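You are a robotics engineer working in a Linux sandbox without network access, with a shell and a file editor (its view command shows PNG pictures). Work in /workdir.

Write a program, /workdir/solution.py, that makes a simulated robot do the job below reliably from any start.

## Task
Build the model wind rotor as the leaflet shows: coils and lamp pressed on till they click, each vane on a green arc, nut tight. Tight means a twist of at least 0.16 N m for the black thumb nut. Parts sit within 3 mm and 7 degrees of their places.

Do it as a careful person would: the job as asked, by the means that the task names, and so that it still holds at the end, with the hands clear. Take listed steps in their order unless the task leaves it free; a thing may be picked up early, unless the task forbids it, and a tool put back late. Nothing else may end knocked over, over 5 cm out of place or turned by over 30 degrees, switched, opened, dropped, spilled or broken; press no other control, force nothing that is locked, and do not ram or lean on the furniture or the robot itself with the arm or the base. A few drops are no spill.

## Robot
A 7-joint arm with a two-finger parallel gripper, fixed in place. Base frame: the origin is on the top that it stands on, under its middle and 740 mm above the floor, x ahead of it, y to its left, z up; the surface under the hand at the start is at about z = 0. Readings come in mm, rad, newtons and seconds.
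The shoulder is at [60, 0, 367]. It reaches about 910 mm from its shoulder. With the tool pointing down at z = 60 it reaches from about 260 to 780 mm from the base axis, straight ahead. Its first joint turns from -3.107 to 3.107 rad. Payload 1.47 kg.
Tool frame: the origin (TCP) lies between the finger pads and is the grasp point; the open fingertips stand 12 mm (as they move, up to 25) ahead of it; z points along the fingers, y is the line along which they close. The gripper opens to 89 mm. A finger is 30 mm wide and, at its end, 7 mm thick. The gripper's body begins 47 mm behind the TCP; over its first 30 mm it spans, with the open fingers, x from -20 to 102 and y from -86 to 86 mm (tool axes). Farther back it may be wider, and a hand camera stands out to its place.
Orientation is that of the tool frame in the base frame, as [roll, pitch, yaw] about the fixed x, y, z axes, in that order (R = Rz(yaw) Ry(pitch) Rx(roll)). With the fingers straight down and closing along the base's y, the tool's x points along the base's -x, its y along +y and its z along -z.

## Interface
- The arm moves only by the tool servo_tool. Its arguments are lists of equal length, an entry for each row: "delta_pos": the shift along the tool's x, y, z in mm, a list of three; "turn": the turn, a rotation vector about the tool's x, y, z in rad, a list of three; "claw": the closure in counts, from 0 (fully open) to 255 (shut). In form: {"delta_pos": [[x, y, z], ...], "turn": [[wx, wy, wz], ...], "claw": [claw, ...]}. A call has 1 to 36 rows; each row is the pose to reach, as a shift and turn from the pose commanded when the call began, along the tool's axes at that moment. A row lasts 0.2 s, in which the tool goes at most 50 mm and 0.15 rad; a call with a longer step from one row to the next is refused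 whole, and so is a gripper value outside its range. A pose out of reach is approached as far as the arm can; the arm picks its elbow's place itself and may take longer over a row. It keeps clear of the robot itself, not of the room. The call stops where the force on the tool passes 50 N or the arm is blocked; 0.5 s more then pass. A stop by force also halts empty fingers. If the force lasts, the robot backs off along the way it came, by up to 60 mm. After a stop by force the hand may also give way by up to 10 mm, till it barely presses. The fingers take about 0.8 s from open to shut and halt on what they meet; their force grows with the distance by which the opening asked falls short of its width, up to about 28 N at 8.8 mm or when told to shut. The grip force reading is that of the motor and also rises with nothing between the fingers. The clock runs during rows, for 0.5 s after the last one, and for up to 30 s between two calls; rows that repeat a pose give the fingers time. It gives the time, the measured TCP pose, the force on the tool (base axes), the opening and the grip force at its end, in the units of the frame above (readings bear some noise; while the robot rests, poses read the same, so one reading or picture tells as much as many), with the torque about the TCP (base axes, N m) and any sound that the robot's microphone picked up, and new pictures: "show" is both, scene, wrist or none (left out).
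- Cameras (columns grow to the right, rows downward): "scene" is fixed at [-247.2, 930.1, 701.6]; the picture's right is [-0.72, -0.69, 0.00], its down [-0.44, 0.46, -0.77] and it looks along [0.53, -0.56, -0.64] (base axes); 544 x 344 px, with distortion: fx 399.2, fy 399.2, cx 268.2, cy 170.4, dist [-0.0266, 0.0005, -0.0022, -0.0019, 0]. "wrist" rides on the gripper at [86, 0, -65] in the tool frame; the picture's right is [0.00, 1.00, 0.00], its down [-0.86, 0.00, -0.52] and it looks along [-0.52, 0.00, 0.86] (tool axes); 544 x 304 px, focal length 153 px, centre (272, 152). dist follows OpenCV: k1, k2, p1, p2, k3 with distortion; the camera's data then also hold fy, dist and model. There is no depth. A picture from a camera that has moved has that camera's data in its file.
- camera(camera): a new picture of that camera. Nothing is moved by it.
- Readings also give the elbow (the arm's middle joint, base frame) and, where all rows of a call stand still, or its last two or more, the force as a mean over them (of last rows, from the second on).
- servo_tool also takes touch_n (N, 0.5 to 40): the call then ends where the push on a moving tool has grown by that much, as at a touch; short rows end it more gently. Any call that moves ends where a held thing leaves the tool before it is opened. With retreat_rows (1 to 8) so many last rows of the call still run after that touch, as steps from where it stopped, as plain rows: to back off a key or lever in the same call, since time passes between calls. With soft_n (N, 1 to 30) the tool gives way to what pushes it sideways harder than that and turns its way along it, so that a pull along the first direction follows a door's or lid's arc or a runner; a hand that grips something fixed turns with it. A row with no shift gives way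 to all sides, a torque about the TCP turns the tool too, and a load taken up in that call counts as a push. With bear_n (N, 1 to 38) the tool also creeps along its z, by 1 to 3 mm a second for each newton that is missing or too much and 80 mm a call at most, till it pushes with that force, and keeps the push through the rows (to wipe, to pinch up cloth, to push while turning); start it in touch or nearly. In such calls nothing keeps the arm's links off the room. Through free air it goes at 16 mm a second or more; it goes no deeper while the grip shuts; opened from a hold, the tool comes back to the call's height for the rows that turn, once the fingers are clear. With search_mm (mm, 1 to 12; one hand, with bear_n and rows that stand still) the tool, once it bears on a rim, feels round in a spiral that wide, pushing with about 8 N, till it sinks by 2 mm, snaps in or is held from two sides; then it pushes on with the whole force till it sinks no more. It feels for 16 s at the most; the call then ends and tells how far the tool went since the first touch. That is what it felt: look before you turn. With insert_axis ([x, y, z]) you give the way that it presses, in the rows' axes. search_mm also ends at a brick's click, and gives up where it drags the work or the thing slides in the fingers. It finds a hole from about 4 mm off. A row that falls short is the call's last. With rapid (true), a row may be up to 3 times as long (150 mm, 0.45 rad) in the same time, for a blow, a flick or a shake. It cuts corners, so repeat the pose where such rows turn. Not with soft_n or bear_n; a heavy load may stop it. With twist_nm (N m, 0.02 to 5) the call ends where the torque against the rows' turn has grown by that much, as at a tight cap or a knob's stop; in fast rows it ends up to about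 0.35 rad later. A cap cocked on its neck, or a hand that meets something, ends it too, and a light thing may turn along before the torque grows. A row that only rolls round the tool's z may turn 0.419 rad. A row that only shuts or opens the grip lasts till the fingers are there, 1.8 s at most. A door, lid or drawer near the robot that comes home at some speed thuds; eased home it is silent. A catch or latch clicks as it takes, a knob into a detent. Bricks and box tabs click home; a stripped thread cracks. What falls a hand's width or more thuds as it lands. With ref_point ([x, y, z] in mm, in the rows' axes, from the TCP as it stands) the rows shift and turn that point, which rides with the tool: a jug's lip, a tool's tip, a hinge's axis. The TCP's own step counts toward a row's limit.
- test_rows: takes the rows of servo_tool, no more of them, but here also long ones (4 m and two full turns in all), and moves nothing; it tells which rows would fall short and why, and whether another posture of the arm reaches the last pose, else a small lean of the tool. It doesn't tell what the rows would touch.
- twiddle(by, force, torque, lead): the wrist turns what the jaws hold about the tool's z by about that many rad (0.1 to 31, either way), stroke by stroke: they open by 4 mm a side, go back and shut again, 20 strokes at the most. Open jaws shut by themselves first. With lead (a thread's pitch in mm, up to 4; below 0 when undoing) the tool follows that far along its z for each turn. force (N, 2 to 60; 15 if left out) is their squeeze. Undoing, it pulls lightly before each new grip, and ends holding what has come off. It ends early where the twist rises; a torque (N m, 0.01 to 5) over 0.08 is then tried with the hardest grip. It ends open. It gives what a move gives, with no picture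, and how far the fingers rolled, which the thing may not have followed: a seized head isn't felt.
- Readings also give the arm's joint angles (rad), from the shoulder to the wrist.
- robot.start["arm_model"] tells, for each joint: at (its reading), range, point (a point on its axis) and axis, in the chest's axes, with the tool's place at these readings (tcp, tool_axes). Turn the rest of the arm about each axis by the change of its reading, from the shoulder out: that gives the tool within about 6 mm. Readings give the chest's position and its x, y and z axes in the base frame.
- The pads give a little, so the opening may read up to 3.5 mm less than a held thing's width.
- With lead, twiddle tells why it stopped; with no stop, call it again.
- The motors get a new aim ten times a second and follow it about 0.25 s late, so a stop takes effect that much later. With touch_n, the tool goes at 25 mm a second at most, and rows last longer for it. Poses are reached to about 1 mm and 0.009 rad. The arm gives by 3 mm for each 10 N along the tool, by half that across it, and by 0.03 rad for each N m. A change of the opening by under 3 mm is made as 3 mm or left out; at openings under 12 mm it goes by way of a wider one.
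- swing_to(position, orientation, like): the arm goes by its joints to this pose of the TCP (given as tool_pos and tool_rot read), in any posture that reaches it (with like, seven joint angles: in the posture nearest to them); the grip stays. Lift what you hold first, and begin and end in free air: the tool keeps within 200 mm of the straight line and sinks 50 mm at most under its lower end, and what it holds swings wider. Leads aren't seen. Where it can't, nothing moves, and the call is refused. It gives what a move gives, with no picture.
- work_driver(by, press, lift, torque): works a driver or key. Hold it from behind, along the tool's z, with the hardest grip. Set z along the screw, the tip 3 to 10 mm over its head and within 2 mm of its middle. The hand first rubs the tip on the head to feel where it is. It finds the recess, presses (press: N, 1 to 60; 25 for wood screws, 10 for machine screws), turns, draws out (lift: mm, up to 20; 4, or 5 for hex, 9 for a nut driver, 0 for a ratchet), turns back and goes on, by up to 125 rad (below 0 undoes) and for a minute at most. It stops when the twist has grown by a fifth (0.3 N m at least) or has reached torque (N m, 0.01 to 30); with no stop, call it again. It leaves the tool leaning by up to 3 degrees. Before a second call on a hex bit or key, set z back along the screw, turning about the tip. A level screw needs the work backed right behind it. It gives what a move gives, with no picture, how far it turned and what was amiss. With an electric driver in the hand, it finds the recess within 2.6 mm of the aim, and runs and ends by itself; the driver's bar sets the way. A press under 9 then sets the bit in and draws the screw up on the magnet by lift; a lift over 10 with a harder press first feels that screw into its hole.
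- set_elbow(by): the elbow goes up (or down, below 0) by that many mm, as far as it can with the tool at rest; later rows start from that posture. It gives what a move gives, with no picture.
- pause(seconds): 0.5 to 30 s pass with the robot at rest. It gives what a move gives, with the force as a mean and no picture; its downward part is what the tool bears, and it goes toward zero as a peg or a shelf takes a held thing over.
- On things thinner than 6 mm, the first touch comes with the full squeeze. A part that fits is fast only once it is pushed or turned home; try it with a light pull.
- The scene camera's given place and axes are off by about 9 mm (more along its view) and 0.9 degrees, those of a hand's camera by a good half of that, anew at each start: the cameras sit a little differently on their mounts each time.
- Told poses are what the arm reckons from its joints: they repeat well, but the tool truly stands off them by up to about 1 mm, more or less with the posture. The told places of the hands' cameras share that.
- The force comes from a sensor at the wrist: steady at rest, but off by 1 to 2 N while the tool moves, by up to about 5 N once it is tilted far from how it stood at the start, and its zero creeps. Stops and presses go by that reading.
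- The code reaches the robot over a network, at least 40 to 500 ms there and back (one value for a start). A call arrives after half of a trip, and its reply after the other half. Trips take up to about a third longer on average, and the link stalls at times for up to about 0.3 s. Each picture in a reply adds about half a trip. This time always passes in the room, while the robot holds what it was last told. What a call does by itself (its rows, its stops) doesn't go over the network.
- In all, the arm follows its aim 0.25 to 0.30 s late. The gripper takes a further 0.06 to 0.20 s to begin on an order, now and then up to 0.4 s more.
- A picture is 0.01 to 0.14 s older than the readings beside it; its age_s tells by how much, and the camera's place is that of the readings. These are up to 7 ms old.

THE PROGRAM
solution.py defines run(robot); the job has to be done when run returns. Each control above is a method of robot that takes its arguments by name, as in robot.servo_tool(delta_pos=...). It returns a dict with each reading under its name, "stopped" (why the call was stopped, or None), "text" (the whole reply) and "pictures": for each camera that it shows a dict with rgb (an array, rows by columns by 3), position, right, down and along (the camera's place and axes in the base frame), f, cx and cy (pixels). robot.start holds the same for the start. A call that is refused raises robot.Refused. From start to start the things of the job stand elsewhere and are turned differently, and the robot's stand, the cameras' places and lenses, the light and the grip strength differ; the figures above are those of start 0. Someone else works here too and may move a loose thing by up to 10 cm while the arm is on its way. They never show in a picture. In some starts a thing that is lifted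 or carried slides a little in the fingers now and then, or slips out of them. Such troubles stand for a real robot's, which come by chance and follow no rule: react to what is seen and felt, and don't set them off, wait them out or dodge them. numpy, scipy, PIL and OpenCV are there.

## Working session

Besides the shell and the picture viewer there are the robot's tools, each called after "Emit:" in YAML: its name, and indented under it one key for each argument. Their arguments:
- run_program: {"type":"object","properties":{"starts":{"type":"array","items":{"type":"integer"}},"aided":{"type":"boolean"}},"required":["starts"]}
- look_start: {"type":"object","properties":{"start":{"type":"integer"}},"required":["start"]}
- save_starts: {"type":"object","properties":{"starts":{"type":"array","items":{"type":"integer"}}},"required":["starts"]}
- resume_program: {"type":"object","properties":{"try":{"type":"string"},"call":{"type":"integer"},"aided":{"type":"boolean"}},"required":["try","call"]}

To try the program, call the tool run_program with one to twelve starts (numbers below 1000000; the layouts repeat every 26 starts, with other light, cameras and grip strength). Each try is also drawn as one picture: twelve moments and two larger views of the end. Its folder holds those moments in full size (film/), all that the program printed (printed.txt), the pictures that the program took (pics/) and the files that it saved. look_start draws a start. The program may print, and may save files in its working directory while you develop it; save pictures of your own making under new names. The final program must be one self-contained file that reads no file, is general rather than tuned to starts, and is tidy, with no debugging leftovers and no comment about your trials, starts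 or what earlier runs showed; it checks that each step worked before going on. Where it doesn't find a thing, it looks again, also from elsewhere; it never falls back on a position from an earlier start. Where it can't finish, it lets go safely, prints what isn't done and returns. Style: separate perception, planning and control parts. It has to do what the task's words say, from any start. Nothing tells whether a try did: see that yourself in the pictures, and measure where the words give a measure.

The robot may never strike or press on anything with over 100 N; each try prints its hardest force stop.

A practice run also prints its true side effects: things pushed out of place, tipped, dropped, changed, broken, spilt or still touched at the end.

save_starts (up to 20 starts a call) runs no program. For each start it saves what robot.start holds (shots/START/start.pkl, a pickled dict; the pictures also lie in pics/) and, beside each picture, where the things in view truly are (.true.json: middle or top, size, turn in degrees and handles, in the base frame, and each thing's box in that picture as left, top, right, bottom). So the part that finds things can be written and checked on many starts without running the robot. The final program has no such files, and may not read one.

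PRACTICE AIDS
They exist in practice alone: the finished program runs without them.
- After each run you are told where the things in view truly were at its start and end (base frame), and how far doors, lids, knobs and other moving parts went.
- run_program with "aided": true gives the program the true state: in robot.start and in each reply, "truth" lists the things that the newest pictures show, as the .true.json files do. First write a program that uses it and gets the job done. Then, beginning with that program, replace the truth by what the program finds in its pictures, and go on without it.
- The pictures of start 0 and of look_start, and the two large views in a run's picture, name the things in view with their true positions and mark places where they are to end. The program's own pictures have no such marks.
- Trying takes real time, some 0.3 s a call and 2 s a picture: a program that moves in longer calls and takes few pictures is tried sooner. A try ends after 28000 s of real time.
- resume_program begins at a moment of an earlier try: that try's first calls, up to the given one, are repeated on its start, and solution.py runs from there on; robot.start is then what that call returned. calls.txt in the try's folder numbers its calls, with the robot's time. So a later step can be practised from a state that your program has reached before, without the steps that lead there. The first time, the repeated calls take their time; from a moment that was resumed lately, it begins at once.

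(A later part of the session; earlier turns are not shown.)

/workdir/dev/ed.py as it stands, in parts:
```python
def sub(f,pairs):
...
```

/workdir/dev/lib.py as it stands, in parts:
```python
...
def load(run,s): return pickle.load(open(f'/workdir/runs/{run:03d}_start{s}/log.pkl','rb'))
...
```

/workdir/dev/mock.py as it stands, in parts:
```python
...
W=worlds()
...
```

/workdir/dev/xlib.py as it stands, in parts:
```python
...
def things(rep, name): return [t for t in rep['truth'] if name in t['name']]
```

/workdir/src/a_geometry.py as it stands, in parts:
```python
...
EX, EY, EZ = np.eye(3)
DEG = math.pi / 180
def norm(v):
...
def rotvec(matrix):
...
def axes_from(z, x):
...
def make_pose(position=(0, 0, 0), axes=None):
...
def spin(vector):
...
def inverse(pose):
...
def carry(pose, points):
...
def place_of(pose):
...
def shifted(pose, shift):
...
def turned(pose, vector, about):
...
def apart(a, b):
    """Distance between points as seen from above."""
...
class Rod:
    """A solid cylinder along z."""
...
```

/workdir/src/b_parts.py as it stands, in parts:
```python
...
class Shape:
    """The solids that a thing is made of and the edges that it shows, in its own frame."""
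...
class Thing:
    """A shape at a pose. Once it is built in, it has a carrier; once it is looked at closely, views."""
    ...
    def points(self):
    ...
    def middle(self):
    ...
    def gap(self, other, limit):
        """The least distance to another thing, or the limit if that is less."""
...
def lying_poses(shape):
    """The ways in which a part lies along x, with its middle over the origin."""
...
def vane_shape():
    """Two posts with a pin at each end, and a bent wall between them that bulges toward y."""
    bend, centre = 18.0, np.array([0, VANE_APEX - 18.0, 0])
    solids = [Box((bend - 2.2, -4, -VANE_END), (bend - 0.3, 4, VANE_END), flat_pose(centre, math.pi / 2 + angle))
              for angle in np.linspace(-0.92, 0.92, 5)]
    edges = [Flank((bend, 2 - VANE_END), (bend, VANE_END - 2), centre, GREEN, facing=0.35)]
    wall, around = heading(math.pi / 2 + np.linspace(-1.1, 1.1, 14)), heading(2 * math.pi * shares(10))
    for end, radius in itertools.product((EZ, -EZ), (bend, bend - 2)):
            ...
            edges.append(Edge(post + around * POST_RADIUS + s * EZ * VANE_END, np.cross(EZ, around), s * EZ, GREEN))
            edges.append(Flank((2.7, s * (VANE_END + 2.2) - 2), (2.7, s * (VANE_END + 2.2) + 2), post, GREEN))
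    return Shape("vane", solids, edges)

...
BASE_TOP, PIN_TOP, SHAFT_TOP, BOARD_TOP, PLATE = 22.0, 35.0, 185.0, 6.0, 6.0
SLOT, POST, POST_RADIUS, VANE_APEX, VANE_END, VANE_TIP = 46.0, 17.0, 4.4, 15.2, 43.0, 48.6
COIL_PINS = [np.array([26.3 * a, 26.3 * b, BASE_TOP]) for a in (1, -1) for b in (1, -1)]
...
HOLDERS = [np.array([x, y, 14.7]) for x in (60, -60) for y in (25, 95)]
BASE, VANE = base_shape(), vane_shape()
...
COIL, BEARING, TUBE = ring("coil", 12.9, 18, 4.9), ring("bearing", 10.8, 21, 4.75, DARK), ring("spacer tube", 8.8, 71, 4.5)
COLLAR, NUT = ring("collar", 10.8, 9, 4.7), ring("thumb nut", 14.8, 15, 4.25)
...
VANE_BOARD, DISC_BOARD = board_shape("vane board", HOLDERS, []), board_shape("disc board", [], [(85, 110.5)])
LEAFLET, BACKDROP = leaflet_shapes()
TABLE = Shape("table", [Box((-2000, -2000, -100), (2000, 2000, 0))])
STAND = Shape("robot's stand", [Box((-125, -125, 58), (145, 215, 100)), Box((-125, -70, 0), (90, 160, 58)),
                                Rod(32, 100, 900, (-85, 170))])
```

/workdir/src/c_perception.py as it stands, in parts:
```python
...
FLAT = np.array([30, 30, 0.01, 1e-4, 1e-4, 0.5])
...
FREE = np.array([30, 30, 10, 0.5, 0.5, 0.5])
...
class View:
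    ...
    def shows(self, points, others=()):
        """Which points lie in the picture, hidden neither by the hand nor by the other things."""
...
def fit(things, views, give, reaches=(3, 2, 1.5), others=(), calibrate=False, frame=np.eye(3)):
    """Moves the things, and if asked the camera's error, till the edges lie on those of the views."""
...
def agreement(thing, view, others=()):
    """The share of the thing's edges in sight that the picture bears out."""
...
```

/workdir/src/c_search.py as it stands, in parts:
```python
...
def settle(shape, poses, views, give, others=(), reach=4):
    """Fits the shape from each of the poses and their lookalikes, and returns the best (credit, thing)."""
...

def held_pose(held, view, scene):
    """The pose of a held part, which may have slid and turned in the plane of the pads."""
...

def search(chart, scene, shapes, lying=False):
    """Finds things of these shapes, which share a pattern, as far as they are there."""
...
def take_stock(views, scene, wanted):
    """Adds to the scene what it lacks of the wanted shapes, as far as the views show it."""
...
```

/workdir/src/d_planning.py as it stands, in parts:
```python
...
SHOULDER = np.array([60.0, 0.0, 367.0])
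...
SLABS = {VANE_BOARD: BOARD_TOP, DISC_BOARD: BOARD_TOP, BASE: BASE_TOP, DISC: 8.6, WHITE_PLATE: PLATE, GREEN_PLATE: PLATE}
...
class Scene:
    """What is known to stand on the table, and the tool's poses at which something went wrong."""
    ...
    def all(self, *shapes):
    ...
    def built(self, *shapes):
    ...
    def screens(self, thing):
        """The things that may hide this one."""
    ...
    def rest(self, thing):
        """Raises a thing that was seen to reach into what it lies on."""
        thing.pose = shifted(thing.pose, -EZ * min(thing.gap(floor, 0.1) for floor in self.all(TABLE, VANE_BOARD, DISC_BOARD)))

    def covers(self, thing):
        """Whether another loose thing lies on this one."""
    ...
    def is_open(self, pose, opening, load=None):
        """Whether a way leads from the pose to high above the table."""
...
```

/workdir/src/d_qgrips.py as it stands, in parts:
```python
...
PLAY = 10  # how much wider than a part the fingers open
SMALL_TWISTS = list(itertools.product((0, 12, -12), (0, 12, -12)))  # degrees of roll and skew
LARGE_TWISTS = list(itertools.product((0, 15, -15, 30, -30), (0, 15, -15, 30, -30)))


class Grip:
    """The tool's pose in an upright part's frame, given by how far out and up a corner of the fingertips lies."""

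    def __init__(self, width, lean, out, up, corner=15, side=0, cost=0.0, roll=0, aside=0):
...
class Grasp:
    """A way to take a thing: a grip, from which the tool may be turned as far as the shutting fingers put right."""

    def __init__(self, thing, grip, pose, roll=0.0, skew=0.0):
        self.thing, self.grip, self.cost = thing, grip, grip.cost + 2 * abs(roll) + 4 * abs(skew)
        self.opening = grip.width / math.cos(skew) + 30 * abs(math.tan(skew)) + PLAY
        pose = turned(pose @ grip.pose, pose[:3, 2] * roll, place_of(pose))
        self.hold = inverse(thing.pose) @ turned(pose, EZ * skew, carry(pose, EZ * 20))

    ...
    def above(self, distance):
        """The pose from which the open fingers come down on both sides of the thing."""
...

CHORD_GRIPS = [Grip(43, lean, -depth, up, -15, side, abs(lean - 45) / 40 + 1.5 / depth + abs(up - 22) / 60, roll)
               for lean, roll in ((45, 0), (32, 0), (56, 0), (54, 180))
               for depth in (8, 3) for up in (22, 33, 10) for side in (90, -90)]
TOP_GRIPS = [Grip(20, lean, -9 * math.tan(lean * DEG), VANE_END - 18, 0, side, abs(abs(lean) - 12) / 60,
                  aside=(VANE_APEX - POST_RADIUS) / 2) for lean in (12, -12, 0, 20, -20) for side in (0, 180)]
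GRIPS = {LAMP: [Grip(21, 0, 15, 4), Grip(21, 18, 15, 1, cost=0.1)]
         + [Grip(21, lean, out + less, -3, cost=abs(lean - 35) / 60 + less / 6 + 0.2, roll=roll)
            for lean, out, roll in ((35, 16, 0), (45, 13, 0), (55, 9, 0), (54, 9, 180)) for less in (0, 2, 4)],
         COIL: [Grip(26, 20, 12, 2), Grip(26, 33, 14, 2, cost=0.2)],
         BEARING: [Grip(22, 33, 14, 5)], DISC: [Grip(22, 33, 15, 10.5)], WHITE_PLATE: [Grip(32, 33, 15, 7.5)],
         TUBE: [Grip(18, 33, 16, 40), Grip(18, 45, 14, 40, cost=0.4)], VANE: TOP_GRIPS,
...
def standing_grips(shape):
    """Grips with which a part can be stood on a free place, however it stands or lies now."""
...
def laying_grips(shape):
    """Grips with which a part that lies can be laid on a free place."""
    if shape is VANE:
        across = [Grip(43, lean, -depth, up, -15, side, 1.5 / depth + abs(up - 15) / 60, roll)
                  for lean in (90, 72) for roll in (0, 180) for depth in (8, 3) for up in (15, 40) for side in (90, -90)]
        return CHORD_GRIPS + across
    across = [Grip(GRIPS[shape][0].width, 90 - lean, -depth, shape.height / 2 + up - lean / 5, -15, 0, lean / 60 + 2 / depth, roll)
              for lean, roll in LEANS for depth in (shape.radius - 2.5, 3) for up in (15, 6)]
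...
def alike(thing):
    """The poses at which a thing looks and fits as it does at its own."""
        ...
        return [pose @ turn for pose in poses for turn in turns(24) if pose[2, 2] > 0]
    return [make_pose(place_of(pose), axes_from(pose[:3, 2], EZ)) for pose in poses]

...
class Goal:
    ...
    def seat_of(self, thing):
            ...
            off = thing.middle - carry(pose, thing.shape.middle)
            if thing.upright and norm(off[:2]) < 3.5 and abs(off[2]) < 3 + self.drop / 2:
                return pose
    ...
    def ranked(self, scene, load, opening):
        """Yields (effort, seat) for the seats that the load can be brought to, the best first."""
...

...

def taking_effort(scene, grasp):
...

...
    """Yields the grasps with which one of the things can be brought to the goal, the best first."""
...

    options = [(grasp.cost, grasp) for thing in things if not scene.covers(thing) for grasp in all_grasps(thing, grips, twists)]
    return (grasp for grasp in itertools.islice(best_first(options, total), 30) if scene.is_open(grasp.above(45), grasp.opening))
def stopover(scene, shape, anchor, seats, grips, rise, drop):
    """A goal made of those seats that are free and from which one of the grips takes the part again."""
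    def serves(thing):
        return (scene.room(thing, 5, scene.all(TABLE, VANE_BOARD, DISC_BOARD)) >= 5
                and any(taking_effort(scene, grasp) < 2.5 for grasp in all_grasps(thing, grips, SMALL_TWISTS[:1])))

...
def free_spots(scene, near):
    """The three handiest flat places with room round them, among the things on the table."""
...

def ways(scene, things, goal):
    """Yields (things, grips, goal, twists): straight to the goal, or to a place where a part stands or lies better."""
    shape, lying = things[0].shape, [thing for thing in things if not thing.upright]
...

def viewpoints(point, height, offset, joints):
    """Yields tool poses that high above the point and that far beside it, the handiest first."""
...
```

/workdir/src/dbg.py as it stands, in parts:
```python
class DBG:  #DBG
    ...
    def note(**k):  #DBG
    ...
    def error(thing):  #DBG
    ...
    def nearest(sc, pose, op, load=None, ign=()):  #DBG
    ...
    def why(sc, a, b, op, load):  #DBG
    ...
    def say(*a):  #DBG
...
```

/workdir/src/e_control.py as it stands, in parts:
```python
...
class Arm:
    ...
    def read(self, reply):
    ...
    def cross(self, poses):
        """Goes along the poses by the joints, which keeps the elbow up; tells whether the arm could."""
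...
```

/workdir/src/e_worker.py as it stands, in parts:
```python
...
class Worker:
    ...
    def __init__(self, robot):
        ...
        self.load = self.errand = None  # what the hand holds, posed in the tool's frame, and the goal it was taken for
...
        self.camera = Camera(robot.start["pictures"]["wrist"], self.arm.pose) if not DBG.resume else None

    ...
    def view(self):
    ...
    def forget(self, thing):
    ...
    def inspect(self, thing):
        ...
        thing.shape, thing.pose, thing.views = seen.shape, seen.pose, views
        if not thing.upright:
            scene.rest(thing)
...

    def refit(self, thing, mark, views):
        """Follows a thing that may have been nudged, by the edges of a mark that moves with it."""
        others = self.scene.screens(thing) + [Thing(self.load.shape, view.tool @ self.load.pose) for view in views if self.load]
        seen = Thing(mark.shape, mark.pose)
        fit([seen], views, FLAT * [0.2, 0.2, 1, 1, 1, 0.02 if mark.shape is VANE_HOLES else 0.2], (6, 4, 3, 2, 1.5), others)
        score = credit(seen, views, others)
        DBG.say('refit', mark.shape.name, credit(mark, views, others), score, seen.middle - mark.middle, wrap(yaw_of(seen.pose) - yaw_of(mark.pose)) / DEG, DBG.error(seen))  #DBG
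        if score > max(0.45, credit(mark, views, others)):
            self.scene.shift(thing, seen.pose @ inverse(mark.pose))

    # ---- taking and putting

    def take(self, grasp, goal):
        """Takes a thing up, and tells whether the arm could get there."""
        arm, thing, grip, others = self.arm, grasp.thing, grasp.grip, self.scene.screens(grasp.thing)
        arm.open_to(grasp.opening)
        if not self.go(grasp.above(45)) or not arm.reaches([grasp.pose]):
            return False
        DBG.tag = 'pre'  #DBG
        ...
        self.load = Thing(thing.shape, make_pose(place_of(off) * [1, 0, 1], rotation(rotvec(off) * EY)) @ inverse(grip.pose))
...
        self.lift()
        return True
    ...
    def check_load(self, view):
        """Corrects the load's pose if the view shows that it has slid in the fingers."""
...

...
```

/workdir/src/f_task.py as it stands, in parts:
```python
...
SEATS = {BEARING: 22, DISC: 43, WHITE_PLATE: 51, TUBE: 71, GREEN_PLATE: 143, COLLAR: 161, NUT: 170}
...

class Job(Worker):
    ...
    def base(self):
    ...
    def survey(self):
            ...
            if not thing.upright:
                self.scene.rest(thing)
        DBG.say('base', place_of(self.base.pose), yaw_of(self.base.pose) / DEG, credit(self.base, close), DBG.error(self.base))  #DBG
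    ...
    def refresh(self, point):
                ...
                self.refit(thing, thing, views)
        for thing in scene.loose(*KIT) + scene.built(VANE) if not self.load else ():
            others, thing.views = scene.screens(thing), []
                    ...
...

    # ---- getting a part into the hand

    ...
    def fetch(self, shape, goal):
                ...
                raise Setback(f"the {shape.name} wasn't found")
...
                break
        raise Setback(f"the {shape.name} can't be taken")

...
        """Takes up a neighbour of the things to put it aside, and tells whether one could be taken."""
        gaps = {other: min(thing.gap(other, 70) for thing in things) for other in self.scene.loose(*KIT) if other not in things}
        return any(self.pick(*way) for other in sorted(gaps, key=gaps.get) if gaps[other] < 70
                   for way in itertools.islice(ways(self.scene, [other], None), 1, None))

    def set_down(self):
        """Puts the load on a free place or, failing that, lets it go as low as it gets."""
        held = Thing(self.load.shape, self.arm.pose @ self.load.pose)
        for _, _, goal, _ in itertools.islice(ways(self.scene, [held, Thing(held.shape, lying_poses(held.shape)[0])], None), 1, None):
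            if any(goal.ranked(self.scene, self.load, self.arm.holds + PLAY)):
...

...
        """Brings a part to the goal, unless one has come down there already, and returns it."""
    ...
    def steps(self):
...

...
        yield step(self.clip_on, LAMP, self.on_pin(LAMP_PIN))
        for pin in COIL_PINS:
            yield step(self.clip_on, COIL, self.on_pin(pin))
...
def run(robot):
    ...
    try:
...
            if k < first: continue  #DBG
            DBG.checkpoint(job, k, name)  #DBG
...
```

View /workdir/v/a.png

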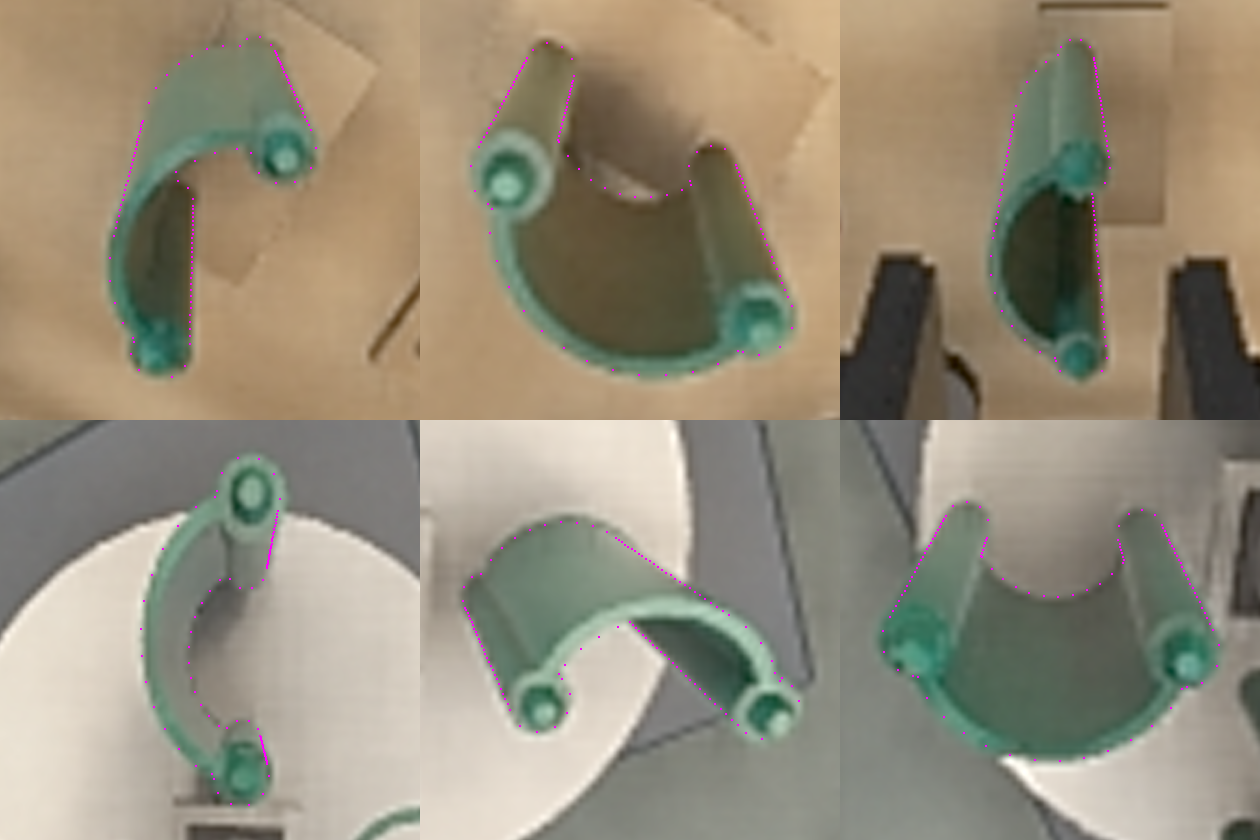

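```bash
cd /workdir && python3 - <<'E'
exec(open('dev/ed.py').read())
sub('b_parts.py',[('bend, centre = 18.0, np.array([0, VANE_APEX - 18.0, 0])','bend, centre = 19.0, np.array([0, VANE_APEX - 19.0, 0])'),('4.4, 15.2, 43.0','4.4, 15.1, 43.0'),('np.linspace(-0.92, 0.92, 5)','np.linspace(-0.87, 0.87, 5)'),('np.linspace(-1.1, 1.1, 14)','np.linspace(-1.05, 1.05, 14)'),('14.7]','14.3]'),
('(2.7, s * (VANE_END + 2.2) - 2), (2.7,','(2.8, s * (VANE_END + 2.2) - 2), (2.8,')])
sub('d_qgrips.py',[
(('SMALL_TWISTS =','\n\nclass Grip:'),''),
('''    """A way to take a thing: a grip, from which the tool may be turned as far as the shutting fingers put right."""

    def __init__(self, thing, grip, pose, roll=0.0, skew=0.0):
        self.thing, self.grip, self.cost = thing, grip, grip.cost + 2 * abs(roll) + 4 * abs(skew)
''','''    """A way to take a thing: a grip, from which the tool may be skewed as far as the shutting fingers put right."""

    def __init__(self, thing, grip, pose, skew):
        self.thing, self.grip, self.cost = thing, grip, grip.cost + 4 * abs(skew) + abs((pose @ grip.pose)[2, 1])
'''),
('''        pose = turned(pose @ grip.pose, pose[:3, 2] * roll, place_of(pose))
        self.hold = inverse(thing.pose) @ turned(pose, EZ * skew, carry(pose, EZ * 20))''','''        self.hold = inverse(thing.pose) @ turned(pose @ grip.pose, EZ * skew, carry(pose @ grip.pose, EZ * 20))'''),
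(('CHORD_GRIPS = [','TOP_GRIPS = ['),'''def chord_grips(leans, ups):
    """Grips on a vane's two posts, also with the pads turned about its length."""
    return [Grip(2 * (POST * math.cos(turn * DEG) + POST_RADIUS), lean, -depth - POST * abs(math.sin(turn * DEG)), up, -15, side + turn,
                 abs(lean - leans[0][0]) / 40 + 1.5 / depth + abs(up - ups[0]) / 60 + (turn / 20) ** 2, roll)
            for lean, roll in leans for depth in (8, 3) for up in ups for side in (90, -90) for turn in (0, 12, -12, 25, -25)]


CHORD_GRIPS = chord_grips([(45, 0), (32, 0), (56, 0), (54, 180)], (22, 33, 10))
'''),
(('        across = [Grip(43,','    across = [Grip(GRIPS'),'''        return CHORD_GRIPS + chord_grips([(90, 0), (90, 180), (72, 0), (72, 180), (40, 180)], (15, 40))
'''),
('''    return [make_pose(place_of(pose), axes_from(pose[:3, 2], EZ)) for pose in poses]''','''    return [make_pose(place_of(pose), axes_from(pose[:3, 2], EZ)) @ spin(EZ * roll * DEG)
            for pose in poses for roll in (0, 14, -14, 28, -28)]'''),
('''def all_grasps(thing, grips, twists):
    return [Grasp(thing, grip, pose, roll * DEG, skew * DEG) for pose in alike(thing) for grip in grips
            if (pose @ grip.pose)[2, 2] < -0.3 for roll, skew in twists[:1 if thing.upright else None]]''','''def all_grasps(thing, grips, most_skew):
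    return [Grasp(thing, grip, pose, skew * DEG) for pose in alike(thing) for grip in grips
            if (pose @ grip.pose)[2, 2] < -0.3 for skew in ([0] if thing.upright else range(-most_skew, most_skew + 1, 13))]'''),
('def grasps(scene, things, grips, goal, twists):','def grasps(scene, things, grips, goal, most_skew):'),
('all_grasps(thing, grips, twists)]','all_grasps(thing, grips, most_skew)]'),
('SMALL_TWISTS[:1]','0'),('SMALL_TWISTS','13'),('LARGE_TWISTS','26'),('(things, grips, goal, twists)','(things, grips, goal, most skew)'),
])
sub('f_task.py',[('twists','most_skew'),('ATTEMPTS = 8','ATTEMPTS = 12'),
(('        for thing in scene.loose(*KIT) + scene.built(VANE) if not','    # ---- getting a part'),'''        if not self.load:
            self.check_round(point, 150, views)

''')])
sub('d_qgrips.py',[('abs(off[2]) < 3 + self.drop / 2','-6 < off[2] < 3 + self.drop / 3')])
sub('e_worker.py',[
('''        if not thing.upright:
            scene.rest(thing)
        return seen.shape is supposed
''','''        scene.rest(thing)
        self.check_round(thing.middle, 90, views, thing)
        return seen.shape is supposed

    def check_round(self, point, radius, views, spared=None):
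        """Corrects the poses of the loose parts and the vanes round a point, and finds vanes that have moved."""
        scene = self.scene
        for thing in scene.loose(*GRIPS) + scene.built(VANE):
            others = scene.screens(thing)
            clear = [view for view in views if view.shows(thing.points, others).mean() > 0.6]
            if clear and thing is not spared and apart(thing.middle, point) < radius:
                score, seen = settle(thing.shape, [thing.pose], clear, FLAT if thing.level else FREE, others)
                if score < .5 or norm(seen.middle - thing.middle) > 3: DBG.say('round', thing.shape.name, len(clear), score, seen.middle - thing.middle, DBG.error(seen))  #DBG
                thing.views = []
                if score < 0.25:
                    self.forget(thing)
                elif len(clear) > 1 and score > 0.45 and not thing.carrier:
                    thing.pose = seen.pose
                    scene.rest(thing)
        take_stock(views, scene, 4 * [VANE])
'''),
('''        self.errand, arm.holds = goal, grip.width
''','''        self.errand, self.was_lying, arm.holds = goal, not thing.upright, grip.width
'''),
('        self.last_seen = {}\n','        self.was_lying, self.last_seen = False, {}\n'),
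('''        self.load.pose = inverse(view.tool) @ held_pose(Thing(self.load.shape, view.tool @ self.load.pose), view, self.scene)''',
'''        held = Thing(self.load.shape, view.tool @ self.load.pose)
        self.load.pose = inverse(view.tool) @ held_pose(held, view, self.scene.screens(held), self.was_lying)'''),
])
sub('f_task.py',[('''            if not thing.upright:
                self.scene.rest(thing)''','''            self.scene.rest(thing)''')])
sub('d_planning.py',[('''        thing.pose = shifted(thing.pose, -EZ * min(thing.gap(floor, 0.1) for floor in self.all(TABLE, VANE_BOARD, DISC_BOARD)))''',
'''        if not thing.upright:
            depth = -min(thing.gap(floor, 0.1) for floor in self.all(TABLE, VANE_BOARD, DISC_BOARD))
            thing.pose = shifted(thing.pose, EZ * depth)''')])
sub('c_search.py',[(('def held_pose(','def search(chart'),'''def held_pose(held, view, others, was_lying):
    """The pose of a held part, which may have slid downward and turned between the pads."""
    pose, big = held.pose, held.shape.size > 45
    frame = axes_from(pose[:3, 2], np.cross(view.tool[:3, 1], pose[:3, 2]) + 1e-3 * view.tool[:3, 0])
    firm = [0.2, 0.4, 0.3, 0.002, 0.005, 0.002]
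    loose = [5 if was_lying or held.shape in SLABS else 0.4, 0.8, 10, 0.02 if big else 0.003, 0.1, 0.2 if big else 0.002]
    trials = []
    for give, reach in (firm, 1.5), (loose, 3), (loose, 6), (loose, 10):
        seen = Thing(held.shape, pose)
        fit([seen], [view], give, np.geomspace(reach, 1.5, round(reach)), others, frame=frame)
        trials.append((agreement(seen, view, others) + (0.15 if give is firm and not big else 0) - 0.003 * reach, seen))
    seen = max(trials, key=lambda trial: trial[0])[1]
    DBG.note(load=inverse(view.tool) @ seen.pose, shape=held.shape.name)  #DBG
    off = inverse(pose) @ seen.pose; DBG.say('load', [int(100 * t[0]) for t in trials], carry(off, held.shape.middle) - held.shape.middle, rotvec(off) / DEG, DBG.error(seen))  #DBG
    return seen.pose if agreement(seen, view, others) > 0.3 else pose


''')])
E
cat > dev/why.py <<'E'
# why.py points.pkl step shape : why no grasp
exec(open('/workdir/dev/lib.py').read()); import collections
NM={v.name:v for v in list(globals().values()) if isinstance(v,Shape)}
sc=DBG.scene(pickle.load(open(sys.argv[1],'rb'))[int(sys.argv[2])]); sh=NM[sys.argv[3]]
for t in sc.loose(sh):
    print(t.middle,'r',apart(t.middle,SHOULDER),'axis',t.pose[:3,2],'y',t.pose[:3,1],'covered',sc.covers(t))
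    for th,grips,goal,sk in ways(sc,[t],None):
        G=all_grasps(t,grips,sk); C=collections.Counter(); 
        for g in G:
            r=[DBG.nearest(sc,g.above(d),g.opening,None,[t]) for d in (.7,8,25,50)]; bad=[x for x in r if x=='ik' or x!='ok' and float(x.split()[-1])<.3]
            C[bad[0].rsplit(' ',1)[0] if bad else 'shut' if taking_effort(sc,g)==math.inf else 'closed' if not sc.is_open(g.above(45),g.opening) else 'OK' if not goal or any(goal.ranked(sc,Thing(sh,inverse(g.grip.pose)),g.grip.width+PLAY)) else 'noplace']+=1
            if C['OK']>3: break
        print(len(G),goal and len(goal.seats),dict(C))
E
export OMP_NUM_THREADS=1; (timeout 500 python3 dev/why.py /tmp/mock3.pkl 13 vane; timeout 100 python3 dev/why.py /tmp/mock5.pkl 16 'thumb nut'; timeout 100 python3 dev/why.py /tmp/mock5.pkl 1 'thumb nut') > /tmp/o1 2>&1 & timeout 500 python3 dev/why.py /tmp/mock12.pkl 13 vane; wait; cat /tmp/o1
```

```text
[232.5  183.45  10.8 ] r 251.80899448591478 axis [0.13 0.99 0.02] y [ 0.03 -0.02  1.  ] covered False
0 None {}
720 8 {'ik': 362, 'h-table': 252, 'h-base': 106}
2200 48 {'ik': 806, 'h-base': 501, 'h-table': 838, "h-robot'": 50, 'h-vane': 5}
[472.48 406.97  13.03] r 579.4493643355952 axis [0.02 1.   0.  ] y [ 0.21 -0.01  0.98] covered False
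0 None {}
720 8 {'ik': 391, 'h-table': 139, 'h-vane b': 52, 'h-backdr': 134, 'shut': 4}
2200 48 {'ik': 873, 'h-vane b': 244, 'h-table': 730, 'shut': 81, 'h-backdr': 272}
[180.32 103.82   7.5 ] r 158.92560411264523 axis [-0. -0.  1.] y [0. 1. 0.] covered False
24 None {'ik': 24}
336 36 {'ik': 223, 'h-green ': 6, 'h-vane': 4, 'h-base': 12, 'h-magnet': 3, 'h-table': 14, 'h-white ': 3, "h-robot'": 63, 'h-collar': 5, 'h-coil': 2, 'h-spacer': 1}
[180.32 103.82   7.5 ] r 158.92560411264523 axis [-0. -0.  1.] y [0. 1. 0.] covered False
24 None {'ik': 24}
336 36 {'ik': 11, 'OK': 4, 'h-base': 3, 'h-table': 1}
```

```bash
cd /workdir && python3 - <<'E'
exec(open('dev/ed.py').read())
sub('b_parts.py',[('TABLE = Shape(','ROTOR = Shape("rotor", [Rod(73, 43, 149), Rod(15, 149, SHAFT_TOP)])\nTABLE = Shape(')])
sub('d_qgrips.py',[('for depth in (8, 3) for up in ups','for depth in (8, 3, 1.3) for up in ups'),('(40, 180)], (15, 40))','(40, 180)], (15, 40, 60))'),
(('def ways(','def viewpoints('),'''def detours(scene, things):
    """Yields (things, grips, goal, most skew) for bringing one of the things to where it stands, or lies, better."""
    shape, spots = things[0].shape, free_spots(scene, things[0].middle)
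    if shape is VANE:
        holders = [make_pose(holder + EZ * VANE_END) @ turn for holder in HOLDERS for turn in turns(2)]
        stand = stopover(scene, shape, scene.all(VANE_BOARD)[0], holders, TOP_GRIPS, VANE_TIP - VANE_END, 0)
    else:
        stand = stopover(scene, shape, scene.table, [spot @ turn for spot in spots for turn in turns(12)], GRIPS[shape], 9, 9)
    yield things, standing_grips(shape), stand, 13
    lying = [thing for thing in things if not thing.upright]
    if lying:
        seats = [spot @ turn @ pose for spot in spots for turn in turns(8) for pose in lying_poses(shape)]
        handy = sorted(standing_grips(shape), key=lambda grip: grip.cost)[:20]
        yield lying, laying_grips(shape), stopover(scene, shape, scene.table, seats, handy, 6, 6), 26


''')])
sub('f_task.py',[
('''            if not any(self.pick(*way) for way in ways(self.scene, things, goal)) and not self.make_room(things):
                break
''','''            if not (self.pick(things, GRIPS[shape], goal, 13) or self.pick_to_move(things) or self.make_room(things)):
                break
'''),
('''    def make_room(self, things):''','''    def pick_to_move(self, things):
        return any(self.pick(*detour) for detour in detours(self.scene, things))

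    def make_room(self, things):'''),
(('        return any(self.pick(*way) for other in','    def set_down('),'''        return any(self.pick_to_move([other]) for other in sorted(gaps, key=gaps.get) if gaps[other] < 70)

'''),
('itertools.islice(ways(self.scene, [held, Thing(held.shape, lying_poses(held.shape)[0])], None), 1, None)','detours(self.scene, [held, Thing(held.shape, lying_poses(held.shape)[0])])'),
('''    def install(self, shape, goal):''','''    def clear_site(self):
        """Moves aside the parts that could no longer be taken once the rotor stands."""
        if self.load:
            self.set_down()
        for thing in self.scene.loose(TUBE, VANE, COLLAR, NUT):
            later = Scene()
            later.things = self.scene.all(TABLE, STAND, BACKDROP, *FURNITURE) + [Thing(ROTOR, self.base.pose)]
            if apart(thing.middle, self.base.middle) < 260 and thing in self.scene.things:
                if not any(any(grasps(later, *detour)) for detour in detours(later, [thing])) and self.pick_to_move([thing]):
                    self.put(self.errand)

    def install(self, shape, goal):'''),
('''        yield "survey of the table", self.survey
''','''        yield "survey of the table", self.survey
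        yield "clearing of the site", self.clear_site
'''),
('for k, (name, work) in enumerate(job.steps()):','for k, (name, work) in enumerate(job.steps(), -1):'),
('if k < first: continue','if first and k < first: continue'),
])
E
./build.sh 15 34 12; (OMP_NUM_THREADS=1 T=400 timeout 1500 python3 dev/mock.py > /tmp/mock.out 2>&1 &)
```

```text
resume /workdir/runs/015_start34 [['652', 'swing_to']]
2015 solution.py
```

Emit:
resume_program:
  try: "015_start34"
  call: 652
  aided: true

```text
start 34: the program ran to its end; ended at 1118 s after 231 calls; force stops 0; side effects: none; picture: runs/016_start34/film.png
truly, at the start (base frame, mm): rotor base middle [261.0, -327.0, 92.0], turned 54.0 degrees; brass bearing middle [704.0, -280.0, 17.0], turned -145.0 degrees; black magnet disc middle [-112.0, -297.0, 20.0], turned -178.0 degrees; white rotor plate middle [8.0, -216.0, 15.0], turned -178.0 degrees; green rotor plate middle [14.0, -368.0, 15.0], turned -178.0 degrees; spacer tube middle [-153.0, -424.0, 41.0], turned 44.0 degrees; red collar middle [625.0, -265.0, 11.0], turned -180.0 degrees; rotor vane middle [742.0, -376.0, 18.0], turned 98.0 degrees; rotor vane middle [428.0, -430.0, 16.0], turned 89.0 degrees; rotor vane middle [714.0, -490.0, 15.0], turned 76.0 degrees; rotor vane middle [480.0, -432.0, 28.0], turned -23.0 degrees; copper coil middle [605.0, -69.0, 9.0], turned -26.0 degrees; copper coil middle [708.0, -196.0, 15.0], turned 108.0 degrees; copper coil middle [530.0, -84.0, 9.0], turned -65.0 degrees; copper coil middle [478.0, -88.0, 9.0], turned -154.0 degrees; yellow signal lamp middle [479.0, -249.0, 16.0], turned 159.0 degrees
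truly, at the end (base frame, mm): rotor base middle [264.0, -329.0, 92.0], turned 55.0 degrees; black magnet disc middle [264.0, -329.0, 57.0], turned -151.0 degrees; white rotor plate middle [263.0, -329.0, 60.0], turned -151.0 degrees; green rotor plate middle [14.0, -368.0, 15.0], turned -178.0 degrees; spacer tube middle [264.0, -329.0, 106.0], turned 98.0 degrees; red collar middle [634.0, -261.0, 11.0], turned -180.0 degrees; rotor vane middle [288.0, -279.0, 67.0], turned -160.0 degrees; rotor vane middle [429.0, -426.0, 15.0], turned 90.0 degrees; rotor vane middle [289.0, -366.0, 100.0], turned -62.0 degrees; rotor vane middle [481.0, -425.0, 28.0], turned -22.0 degrees; yellow signal lamp middle [355.0, -294.0, 39.0], turned 134.0 degrees; black thumb nut middle [584.0, -294.0, 14.0], turned -27.0 degrees; disc board middle [-44.0, -294.0, 13.0], turned -178.0 degrees; vane board middle [603.0, -310.0, 7.0], turned -180.0 degrees; leaflet middle [290.0, -585.0, 133.0], turned 180.0 degrees
Not done: 13 vane the vane can't be taken
```

```bash
cd /workdir && cat > dev/say.sh <<'E'
#!/bin/bash
# say.sh run start [width]
grep -v -e 'refit base' -e 'refit vane board' -e 'refit disc board' /workdir/runs/$(printf %03d $1)_start$2/say.txt | sed "s/; the commanded pose is now the measured one//; s/the tool went since the first touch/went/; s/, 'stopped in row 2: it sank and bears again, or is held from two sides'/ SANK/; s/np.float64//g; s/np.True_/U/g; s/np.False_/L/g; s/array//g; s/\.\([ ]\|\]\)/\1/g; s/\[ /[/g" | cut -c1-${3:-170}
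E
chmod +x dev/say.sh; dev/say.sh 16 34; cat /tmp/mock.out
```

```text
784.5 #-1 ===== 12 vane
784.5 #-1 SETBACK the vane can't be taken
794.0 #1 refit magnet disc 0.24 0.39 [-1.3 -0.6 0 ] -0.16 ERR[-1.3 0.2 0 ] yaw -1.3 tilt 0
794.0 #1 refit white plate 0.45 0.75 [-1.2 -0.6 0 ] 1.56 ERR[0.4 -0.5 0 ] yaw -0.7 tilt 0
794.0 #1 round vane 1 0.22 [0.4 -0.9 -0 ] ERR[14.2 -23.4 33 ] yaw 16.6 tilt 90
794.0 #1 round vane 2 0.09 [0.9 -0.4 0 ] ERR[-60.1 -76.7 33 ] yaw -32.8 tilt 90
794.0 #1 SETBACK the vane can't be taken
805.9 #3 refit magnet disc 0.47 0.78 [-0.9 -0.6 -0 ] 0.62 ERR[-1 0.1 0 ] yaw -0.5 tilt 0
805.9 #3 refit white plate 0.7 0.72 [-0.1 -0.2 0 ] 0.1 ERR[0.3 -0.6 0 ] yaw -0.6 tilt 0
805.9 #3 SETBACK the vane can't be taken
816.4 #5 refit magnet disc 0.27 0.4 [0.1 1.1 0 ] -0.53 ERR[-0.5 0.7 0 ] yaw -0.5 tilt 0
816.4 #5 refit white plate 0.5 0.71 [-0.5 0.5 0 ] -0.65 ERR[0.1 -0.6 0 ] yaw -0.7 tilt 0
816.4 #5 SETBACK the vane can't be taken
827.5 #7 refit magnet disc 0.32 0.41 [-0.3 0.8 0 ] -1.41 ERR[-0.7 0.6 -0 ] yaw -0.1 tilt 0
827.5 #7 refit white plate 0.66 0.75 [-0 -0.2 0 ] -1.09 ERR[0.2 -0.8 0 ] yaw -0.5 tilt 0
827.5 #7 SETBACK the vane can't be taken
843.8 #9 refit magnet disc 0.53 0.73 [-0.4 1 -0 ] -0.44 ERR[-1 0.7 0 ] yaw -0.3 tilt 0
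843.8 #9 refit white plate 0.63 0.74 [0.4 0 0 ] 1.06 ERR[0.5 -0.8 0 ] yaw -0.6 tilt 0
843.8 #9 SETBACK the vane can't be taken
857.2 #11 refit magnet disc 0.47 0.79 [0.2 1.9 0 ] -0.56 ERR[-1.1 0.7 -0 ] yaw -0.2 tilt 0
857.2 #11 refit white plate 0.47 0.69 [-0.2 1.7 0 ] -0.81 ERR[0 -1 0] yaw -0.8 tilt 0
869.1 #13 inspect vane -> vane 0.04 [679.8 -322.8 5.8] [-8.9 -4.5 -5.6]  ERR[12.8 -11.8 -15.2] yaw 7.4 tilt 83
876.9 #16 candidates [(([668., -311., 21]), L, (0.74)), (([533., -407., 57]), U, (0.1)), (([657., -405., 57]), U, (0.1)), (([538., -335., 57]), U, (0.09)), (([658., -418.
885.8 #18 inspect vane -> vane 0.69 [666.6 -312 20.7] [-1.2 -0.6 -0.4]  ERR[-0.4 -1 -0.3] yaw 0.1 tilt 83
885.8 #18 SETBACK a part was not where it had been
891.7 #20 round thumb nut 2 0.72 [2.7 -2.9 -0 ] ERR[0.3 -0.6 -0.5] tilt 0
900.0 #22 inspect vane -> vane 0.66 [666.8 -312.2 21.9] [-0.8 -0.5 0.5]  ERR[-0.2 -1.2 0.9] yaw 0.4 tilt 83
910.2 #23 pre 0.68 ERR[-0.1 -1.2 0.9] yaw 0.4 tilt 83 [-0.7 1 0 1.4 0.9 0.9 -2.2] cost 0.3 0.19
916.6 #23 gripped 43.6 [2.1 1.2 -2 ] [-0.7 0.1 3.3]
926.8 #24 load [38, 77, 76, 75] [0.5 3.6 -1.8] [1.8 -0.3 -1.7] ERR[0.3 -1.7 0.3] yaw 4.5 tilt 1
926.8 #24 refit holes 0.83 0.85 [0.2 -0 0 ] 0.01 
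929.4 #24 sink -1.5 False [0.4 0.3 4.3] [0.1 -0.6 1.3]
941.6 #24 > ['went: [4.9, 5.2, -6.0]' SANK]
941.6 #24 search [5.3 4.5 -1.6] [0.1 -0.5 2.1]
951.9 #26 inspect vane -> vane 0.75 [663.7 -410.4 57.3] [5.4 5.2 -0 ] level ERR[-0.3 -0.4 0.3] yaw 0.5 tilt 0
957.9 #27 pre 0.84 ERR[-0.3 -0.3 0.3] yaw 0.4 tilt 0 [-0.6 0.9 -0 1.3 0.3 0.7 2.3] cost 0.13 0.13
964.4 #27 gripped 19.6 [0.5 -0.3 0.1] [0.1 -1.1 0.9]
974.2 #28 load [63, 69, 68, 67] [-0 -0.4 0.1] [-0.3 -1.6 1.6] ERR[0.4 -0.3 1.9] yaw 1.8 tilt 2
974.2 #28 refit white plate 0.59 0.74 [-0.2 1 0 ] 0.01 ERR[-0.2 0 0 ] yaw -0.8 tilt 0
978.6 #28 sink -1.5 False [-0.3 0.2 0.8] [-0.3 -0.2 1.4]
988.5 #30 refit white plate 0.46 0.75 [-0 -1.8 0 ] -0.95 ERR[0.1 0.1 0 ] yaw -0.2 tilt 0
988.5 #30 review 0.6 [0 0.2 -2.9] -2.01 ERR[0.8 -0.7 0 ] yaw 0.8 tilt 0
988.5 #30 ===== 13 vane
988.5 #30 SETBACK the vane can't be taken
999.0 #32 refit magnet disc 0.32 0.49 [0.1 -2 0 ] -1.0 ERR[-0.9 0.7 -0 ] yaw 0.3 tilt 0
999.0 #32 refit white plate 0.7 0.71 [-0.2 0 0 ] -0.02 ERR[-0.3 0.2 0 ] yaw -0.3 tilt 0
999.0 #32 SETBACK the vane can't be taken
1009.8 #34 refit magnet disc 0.64 0.68 [-0.3 -0 -0 ] 0.13 ERR[-1.2 0.6 -0 ] yaw 0.4 tilt 0
1009.8 #34 refit white plate 0.7 0.73 [0.1 -0.2 0 ] 0.13 ERR[-0.2 -0.1 0 ] yaw -0.1 tilt 0
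1009.8 #34 SETBACK the vane can't be taken
1019.7 #36 refit magnet disc 0.66 0.71 [0.4 0.1 -0 ] -0.12 ERR[-0.8 0.6 -0 ] yaw 0.4 tilt 0
1019.7 #36 refit white plate 0.67 0.68 [-0.2 -0 0 ] -0.09 ERR[-0.3 -0.2 0 ] yaw -0.1 tilt 0
1019.7 #36 SETBACK the vane can't be taken
1029.8 #38 refit magnet disc 0.49 0.58 [0.2 0.3 -0 ] -0.18 ERR[-1.2 1.3 -0 ] yaw 0.2 tilt 0
1029.8 #38 refit white plate 0.54 0.71 [0.6 -0.2 0 ] -0.04 ERR[-0.4 -0 0 ] yaw -0.2 tilt 0
1029.8 #38 SETBACK the vane can't be taken
1039.9 #40 refit magnet disc 0.15 0.4 [0.5 0.9 0 ] -0.06 ERR[-0.9 1.1 -0 ] yaw 0.1 tilt 0
1039.9 #40 refit white plate 0.47 0.53 [-0.1 0.5 0 ] 0.11 ERR[-0.7 -0.7 0 ] yaw -0.1 tilt 0
1039.9 #40 SETBACK the vane can't be taken
1054.7 #42 refit magnet disc 0.3 0.39 [1 -0 0] -0.36 ERR[-1 1.2 -0 ] yaw 0.4 tilt 0
1054.7 #42 refit white plate 0.34 0.52 [1.3 -1 0 ] -0.51 ERR[0.1 -0.7 0 ] yaw 0.0 tilt 0
1054.7 #42 SETBACK the vane can't be taken
1067.4 #44 refit magnet disc 0.5 0.72 [-0.8 -0.3 -0 ] -1.46 ERR[-1.4 1.3 -0 ] yaw 0.6 tilt 0
1067.4 #44 refit white plate 0.36 0.68 [-1.7 -0 0 ] -1.68 ERR[-0.1 -0.3 0 ] yaw -0.4 tilt 0
1067.4 #44 SETBACK the vane can't be taken
1080.1 #46 refit magnet disc 0.22 0.39 [1.8 0.5 -0 ] -0.17 ERR[-1 1.2 -0 ] yaw -1.0 tilt 0
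1080.1 #46 refit white plate 0.32 0.5 [1.5 0.3 0 ] 1.17 ERR[-0 -0.6 0 ] yaw -0.7 tilt 0
1080.1 #46 SETBACK the vane can't be taken
1092.6 #48 refit magnet disc 0.68 0.74 [0.1 0.3 -0 ] 0.15 ERR[-1.4 1.3 -0 ] yaw 0.4 tilt 0
1092.6 #48 refit white plate 0.37 0.7 [-1.5 0.1 0 ] -0.79 ERR[-0.2 -0.2 0 ] yaw -0.4 tilt 0
1092.6 #48 SETBACK the vane can't be taken
1105.1 #50 refit magnet disc 0.19 0.39 [2.1 0.2 -0 ] 0.28 ERR[-0.9 1.1 -0 ] yaw -0.7 tilt 0
1105.1 #50 refit white plate 0.29 0.52 [1.8 -0.2 0 ] 1.66 ERR[-0 -0.9 0 ] yaw -0.1 tilt 0
1105.1 #50 SETBACK the vane can't be taken
1117.6 #52 refit magnet disc 0.41 0.74 [1.8 0.3 -0 ] 0.56 ERR[-1.2 1.1 -0 ] yaw -0.4 tilt 0
1117.6 #52 refit white plate 0.61 0.68 [0 0.6 0 ] -0.19 ERR[-0 -0.3 0 ] yaw -0.3 tilt 0
1117.6 #52 SETBACK the vane can't be taken
1 cpu 35 sim 928 calls 546 pics 134 noroute 0 
0 cpu 51 sim 810 calls 459 pics 118 noroute 0 Not done: 13 vane the vane can't be taken | 
2 cpu 42 sim 872 calls 512 pics 126 noroute 0 
3 cpu 38 sim 878 calls 519 pics 130 noroute 0 
5 cpu 43 sim 952 calls 562 pics 134 noroute 0 
6 cpu 39 sim 900 calls 531 pics 130 noroute 0 
11 cpu 47 sim 887 calls 520 pics 130 noroute 0 
8 cpu 59 sim 687 calls 390 pics 104 noroute 0 Not done: 12 vane the vane can't be taken | 
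16 cpu 35 sim 949 calls 554 pics 126 noroute 0 
12 cpu 53 sim 894 calls 525 pics 130 noroute 0 
17 cpu 44 sim 887 calls 518 pics 130 noroute 0 
```

```bash
cd /workdir; sed -i 's/in ways(sc,\[t\],None)/in [([t],GRIPS[sh],None,13)]+list(detours(sc,[t]))/' dev/why.py; export OMP_NUM_THREADS=1; (timeout 500 python3 dev/why.py /tmp/mock0.pkl 13 vane; timeout 200 python3 dev/why.py /tmp/mock8.pkl 12 vane) > /tmp/o1 2>&1 & timeout 500 python3 dev/why.py runs/016_start34/points.pkl 13 vane; wait; cat /tmp/o1; python3 - <<'E'
exec(open('/workdir/dev/mock.py').read().split("if __name__")[0])
for s in sorted(W): print(s,[(int(np.degrees(np.arctan2(t.pose[2,0],t.pose[2,1]))),int(t.middle[2]),int(apart(t.middle,SHOULDER))) for t in W[s] if t.shape is VANE])
E
```

```text
[ 427.35 -429.69   19.87] r 565.3168346214036 axis [-0.97 -0.01 -0.23] y [-0.23  0.04  0.97] covered True
0 None {}
1026 7 {'h-vane': 150, 'ik': 315, 'h-backdr': 143, 'h-base': 67, 'h-table': 125, 'h-spacer': 17, 'h-white ': 7, 'h-magnet': 2, 'h-coil': 1, 'OK': 4, 'h-vane b': 1}
3960 48 {'h-spacer': 40, 'h-vane': 39, 'ik': 184, 'h-backdr': 248, 'h-base': 112, 'h-table': 241, 'h-white ': 10, 'h-magnet': 5, 'h-coil': 1, 'OK': 4, 'shut': 2}
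[ 480.87 -433.69   27.71] r 604.3352386639668 axis [ 0.35  0.93 -0.08] y [ 0.63 -0.17  0.76] covered False
0 None {}
918 7 {'ik': 622, 'h-table': 48, 'h-vane b': 201, 'h-vane': 31, 'shut': 2, 'h-thumb ': 2, 'h-backdr': 12}
3735 48 {'ik': 2617, 'h-table': 266, 'h-vane b': 540, 'h-vane': 131, 'shut': 6, 'h-thumb ': 2, 'h-backdr': 173}
[ 501.69 -450.62   14.21] r 630.984650503959 axis [ 0.35  0.93 -0.07] y [-0.47  0.11 -0.88] covered False
0 None {}
1053 7 {'ik': 714, 'h-table': 62, 'h-vane b': 174, 'h-vane': 75, 'h-thumb ': 7, 'h-backdr': 21}
4005 48 {'ik': 2669, 'h-table': 304, 'h-vane b': 488, 'h-vane': 270, 'h-thumb ': 7, 'h-backdr': 267}
[477.59 727.54  15.38] r 838.8682447562222 axis [-1.   -0.    0.02] y [0.02 0.31 0.95] covered False
0 None {}
1080 8 {'ik': 1080}
4050 46 {'ik': 4034, 'h-table': 12, 'h-vane b': 4}
[ 427.35 -429.69   19.87] r 565.3168346214036 axis [-0.97 -0.01 -0.23] y [-0.23  0.04  0.97] covered True
0 None {}
1026 8 {'h-vane': 10, 'ik': 80, 'h-backdr': 97, 'h-base': 48, 'h-table': 66, 'h-spacer': 16, 'h-white ': 15, 'h-magnet': 4, 'h-coil': 1, 'OK': 4}
3960 48 {'h-spacer': 39, 'h-vane': 14, 'ik': 181, 'h-backdr': 241, 'h-base': 106, 'h-table': 194, 'h-white ': 20, 'h-magnet': 7, 'h-coil': 1, 'OK': 4, 'noplace': 4}
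[ 480.87 -433.69   27.71] r 604.3352386639668 axis [ 0.35  0.93 -0.08] y [ 0.63 -0.17  0.76] covered False
0 None {}
918 8 {'ik': 622, 'h-table': 45, 'h-vane b': 230, 'h-vane': 5, 'shut': 4, 'h-backdr': 12}
3735 48 {'ik': 2617, 'h-table': 259, 'h-vane b': 625, 'h-vane': 36, 'shut': 22, 'h-backdr': 172, 'noplace': 4}
0 [(0, 15, 711), (-3, 19, 763), (-2, 16, 558), (18, 12, 838)]
1 [(-18, 15, 593), (178, 16, 496), (-9, 12, 306), (-2, 17, 559)]
2 [(4, 21, 559), (-178, 21, 362), (-149, 12, 567), (-179, 17, 356)]
3 [(-2, 20, 551), (11, 13, 579), (8, 18, 308), (179, 24, 408)]
5 [(6, 18, 517), (3, 17, 477), (10, 14, 409), (175, 20, 430)]
6 [(2, 16, 626), (1, 16, 555), (8, 14, 660), (8, 20, 796)]
8 [(-17, 14, 816), (0, 16, 783), (2, 19, 565), (40, 27, 604)]
11 [(17, 15, 616), (169, 17, 461), (-8, 18, 352), (16, 13, 544)]
12 [(6, 14, 591), (17, 14, 686), (5, 17, 403), (1, 9, 251)]
16 [(10, 18, 556), (-3, 19, 483), (14, 20, 452), (-10, 12, 282)]
17 [(0, 16, 393), (153, 17, 539), (164, 19, 594), (-15, 15, 654)]
```

```bash
cd /workdir && PAD=12 python3 dev/sh.py 420 16:34:23 16:34:24 15:34:3 15:34:18 15:34:58 16:34:1:w
```

```text
(no output)
```

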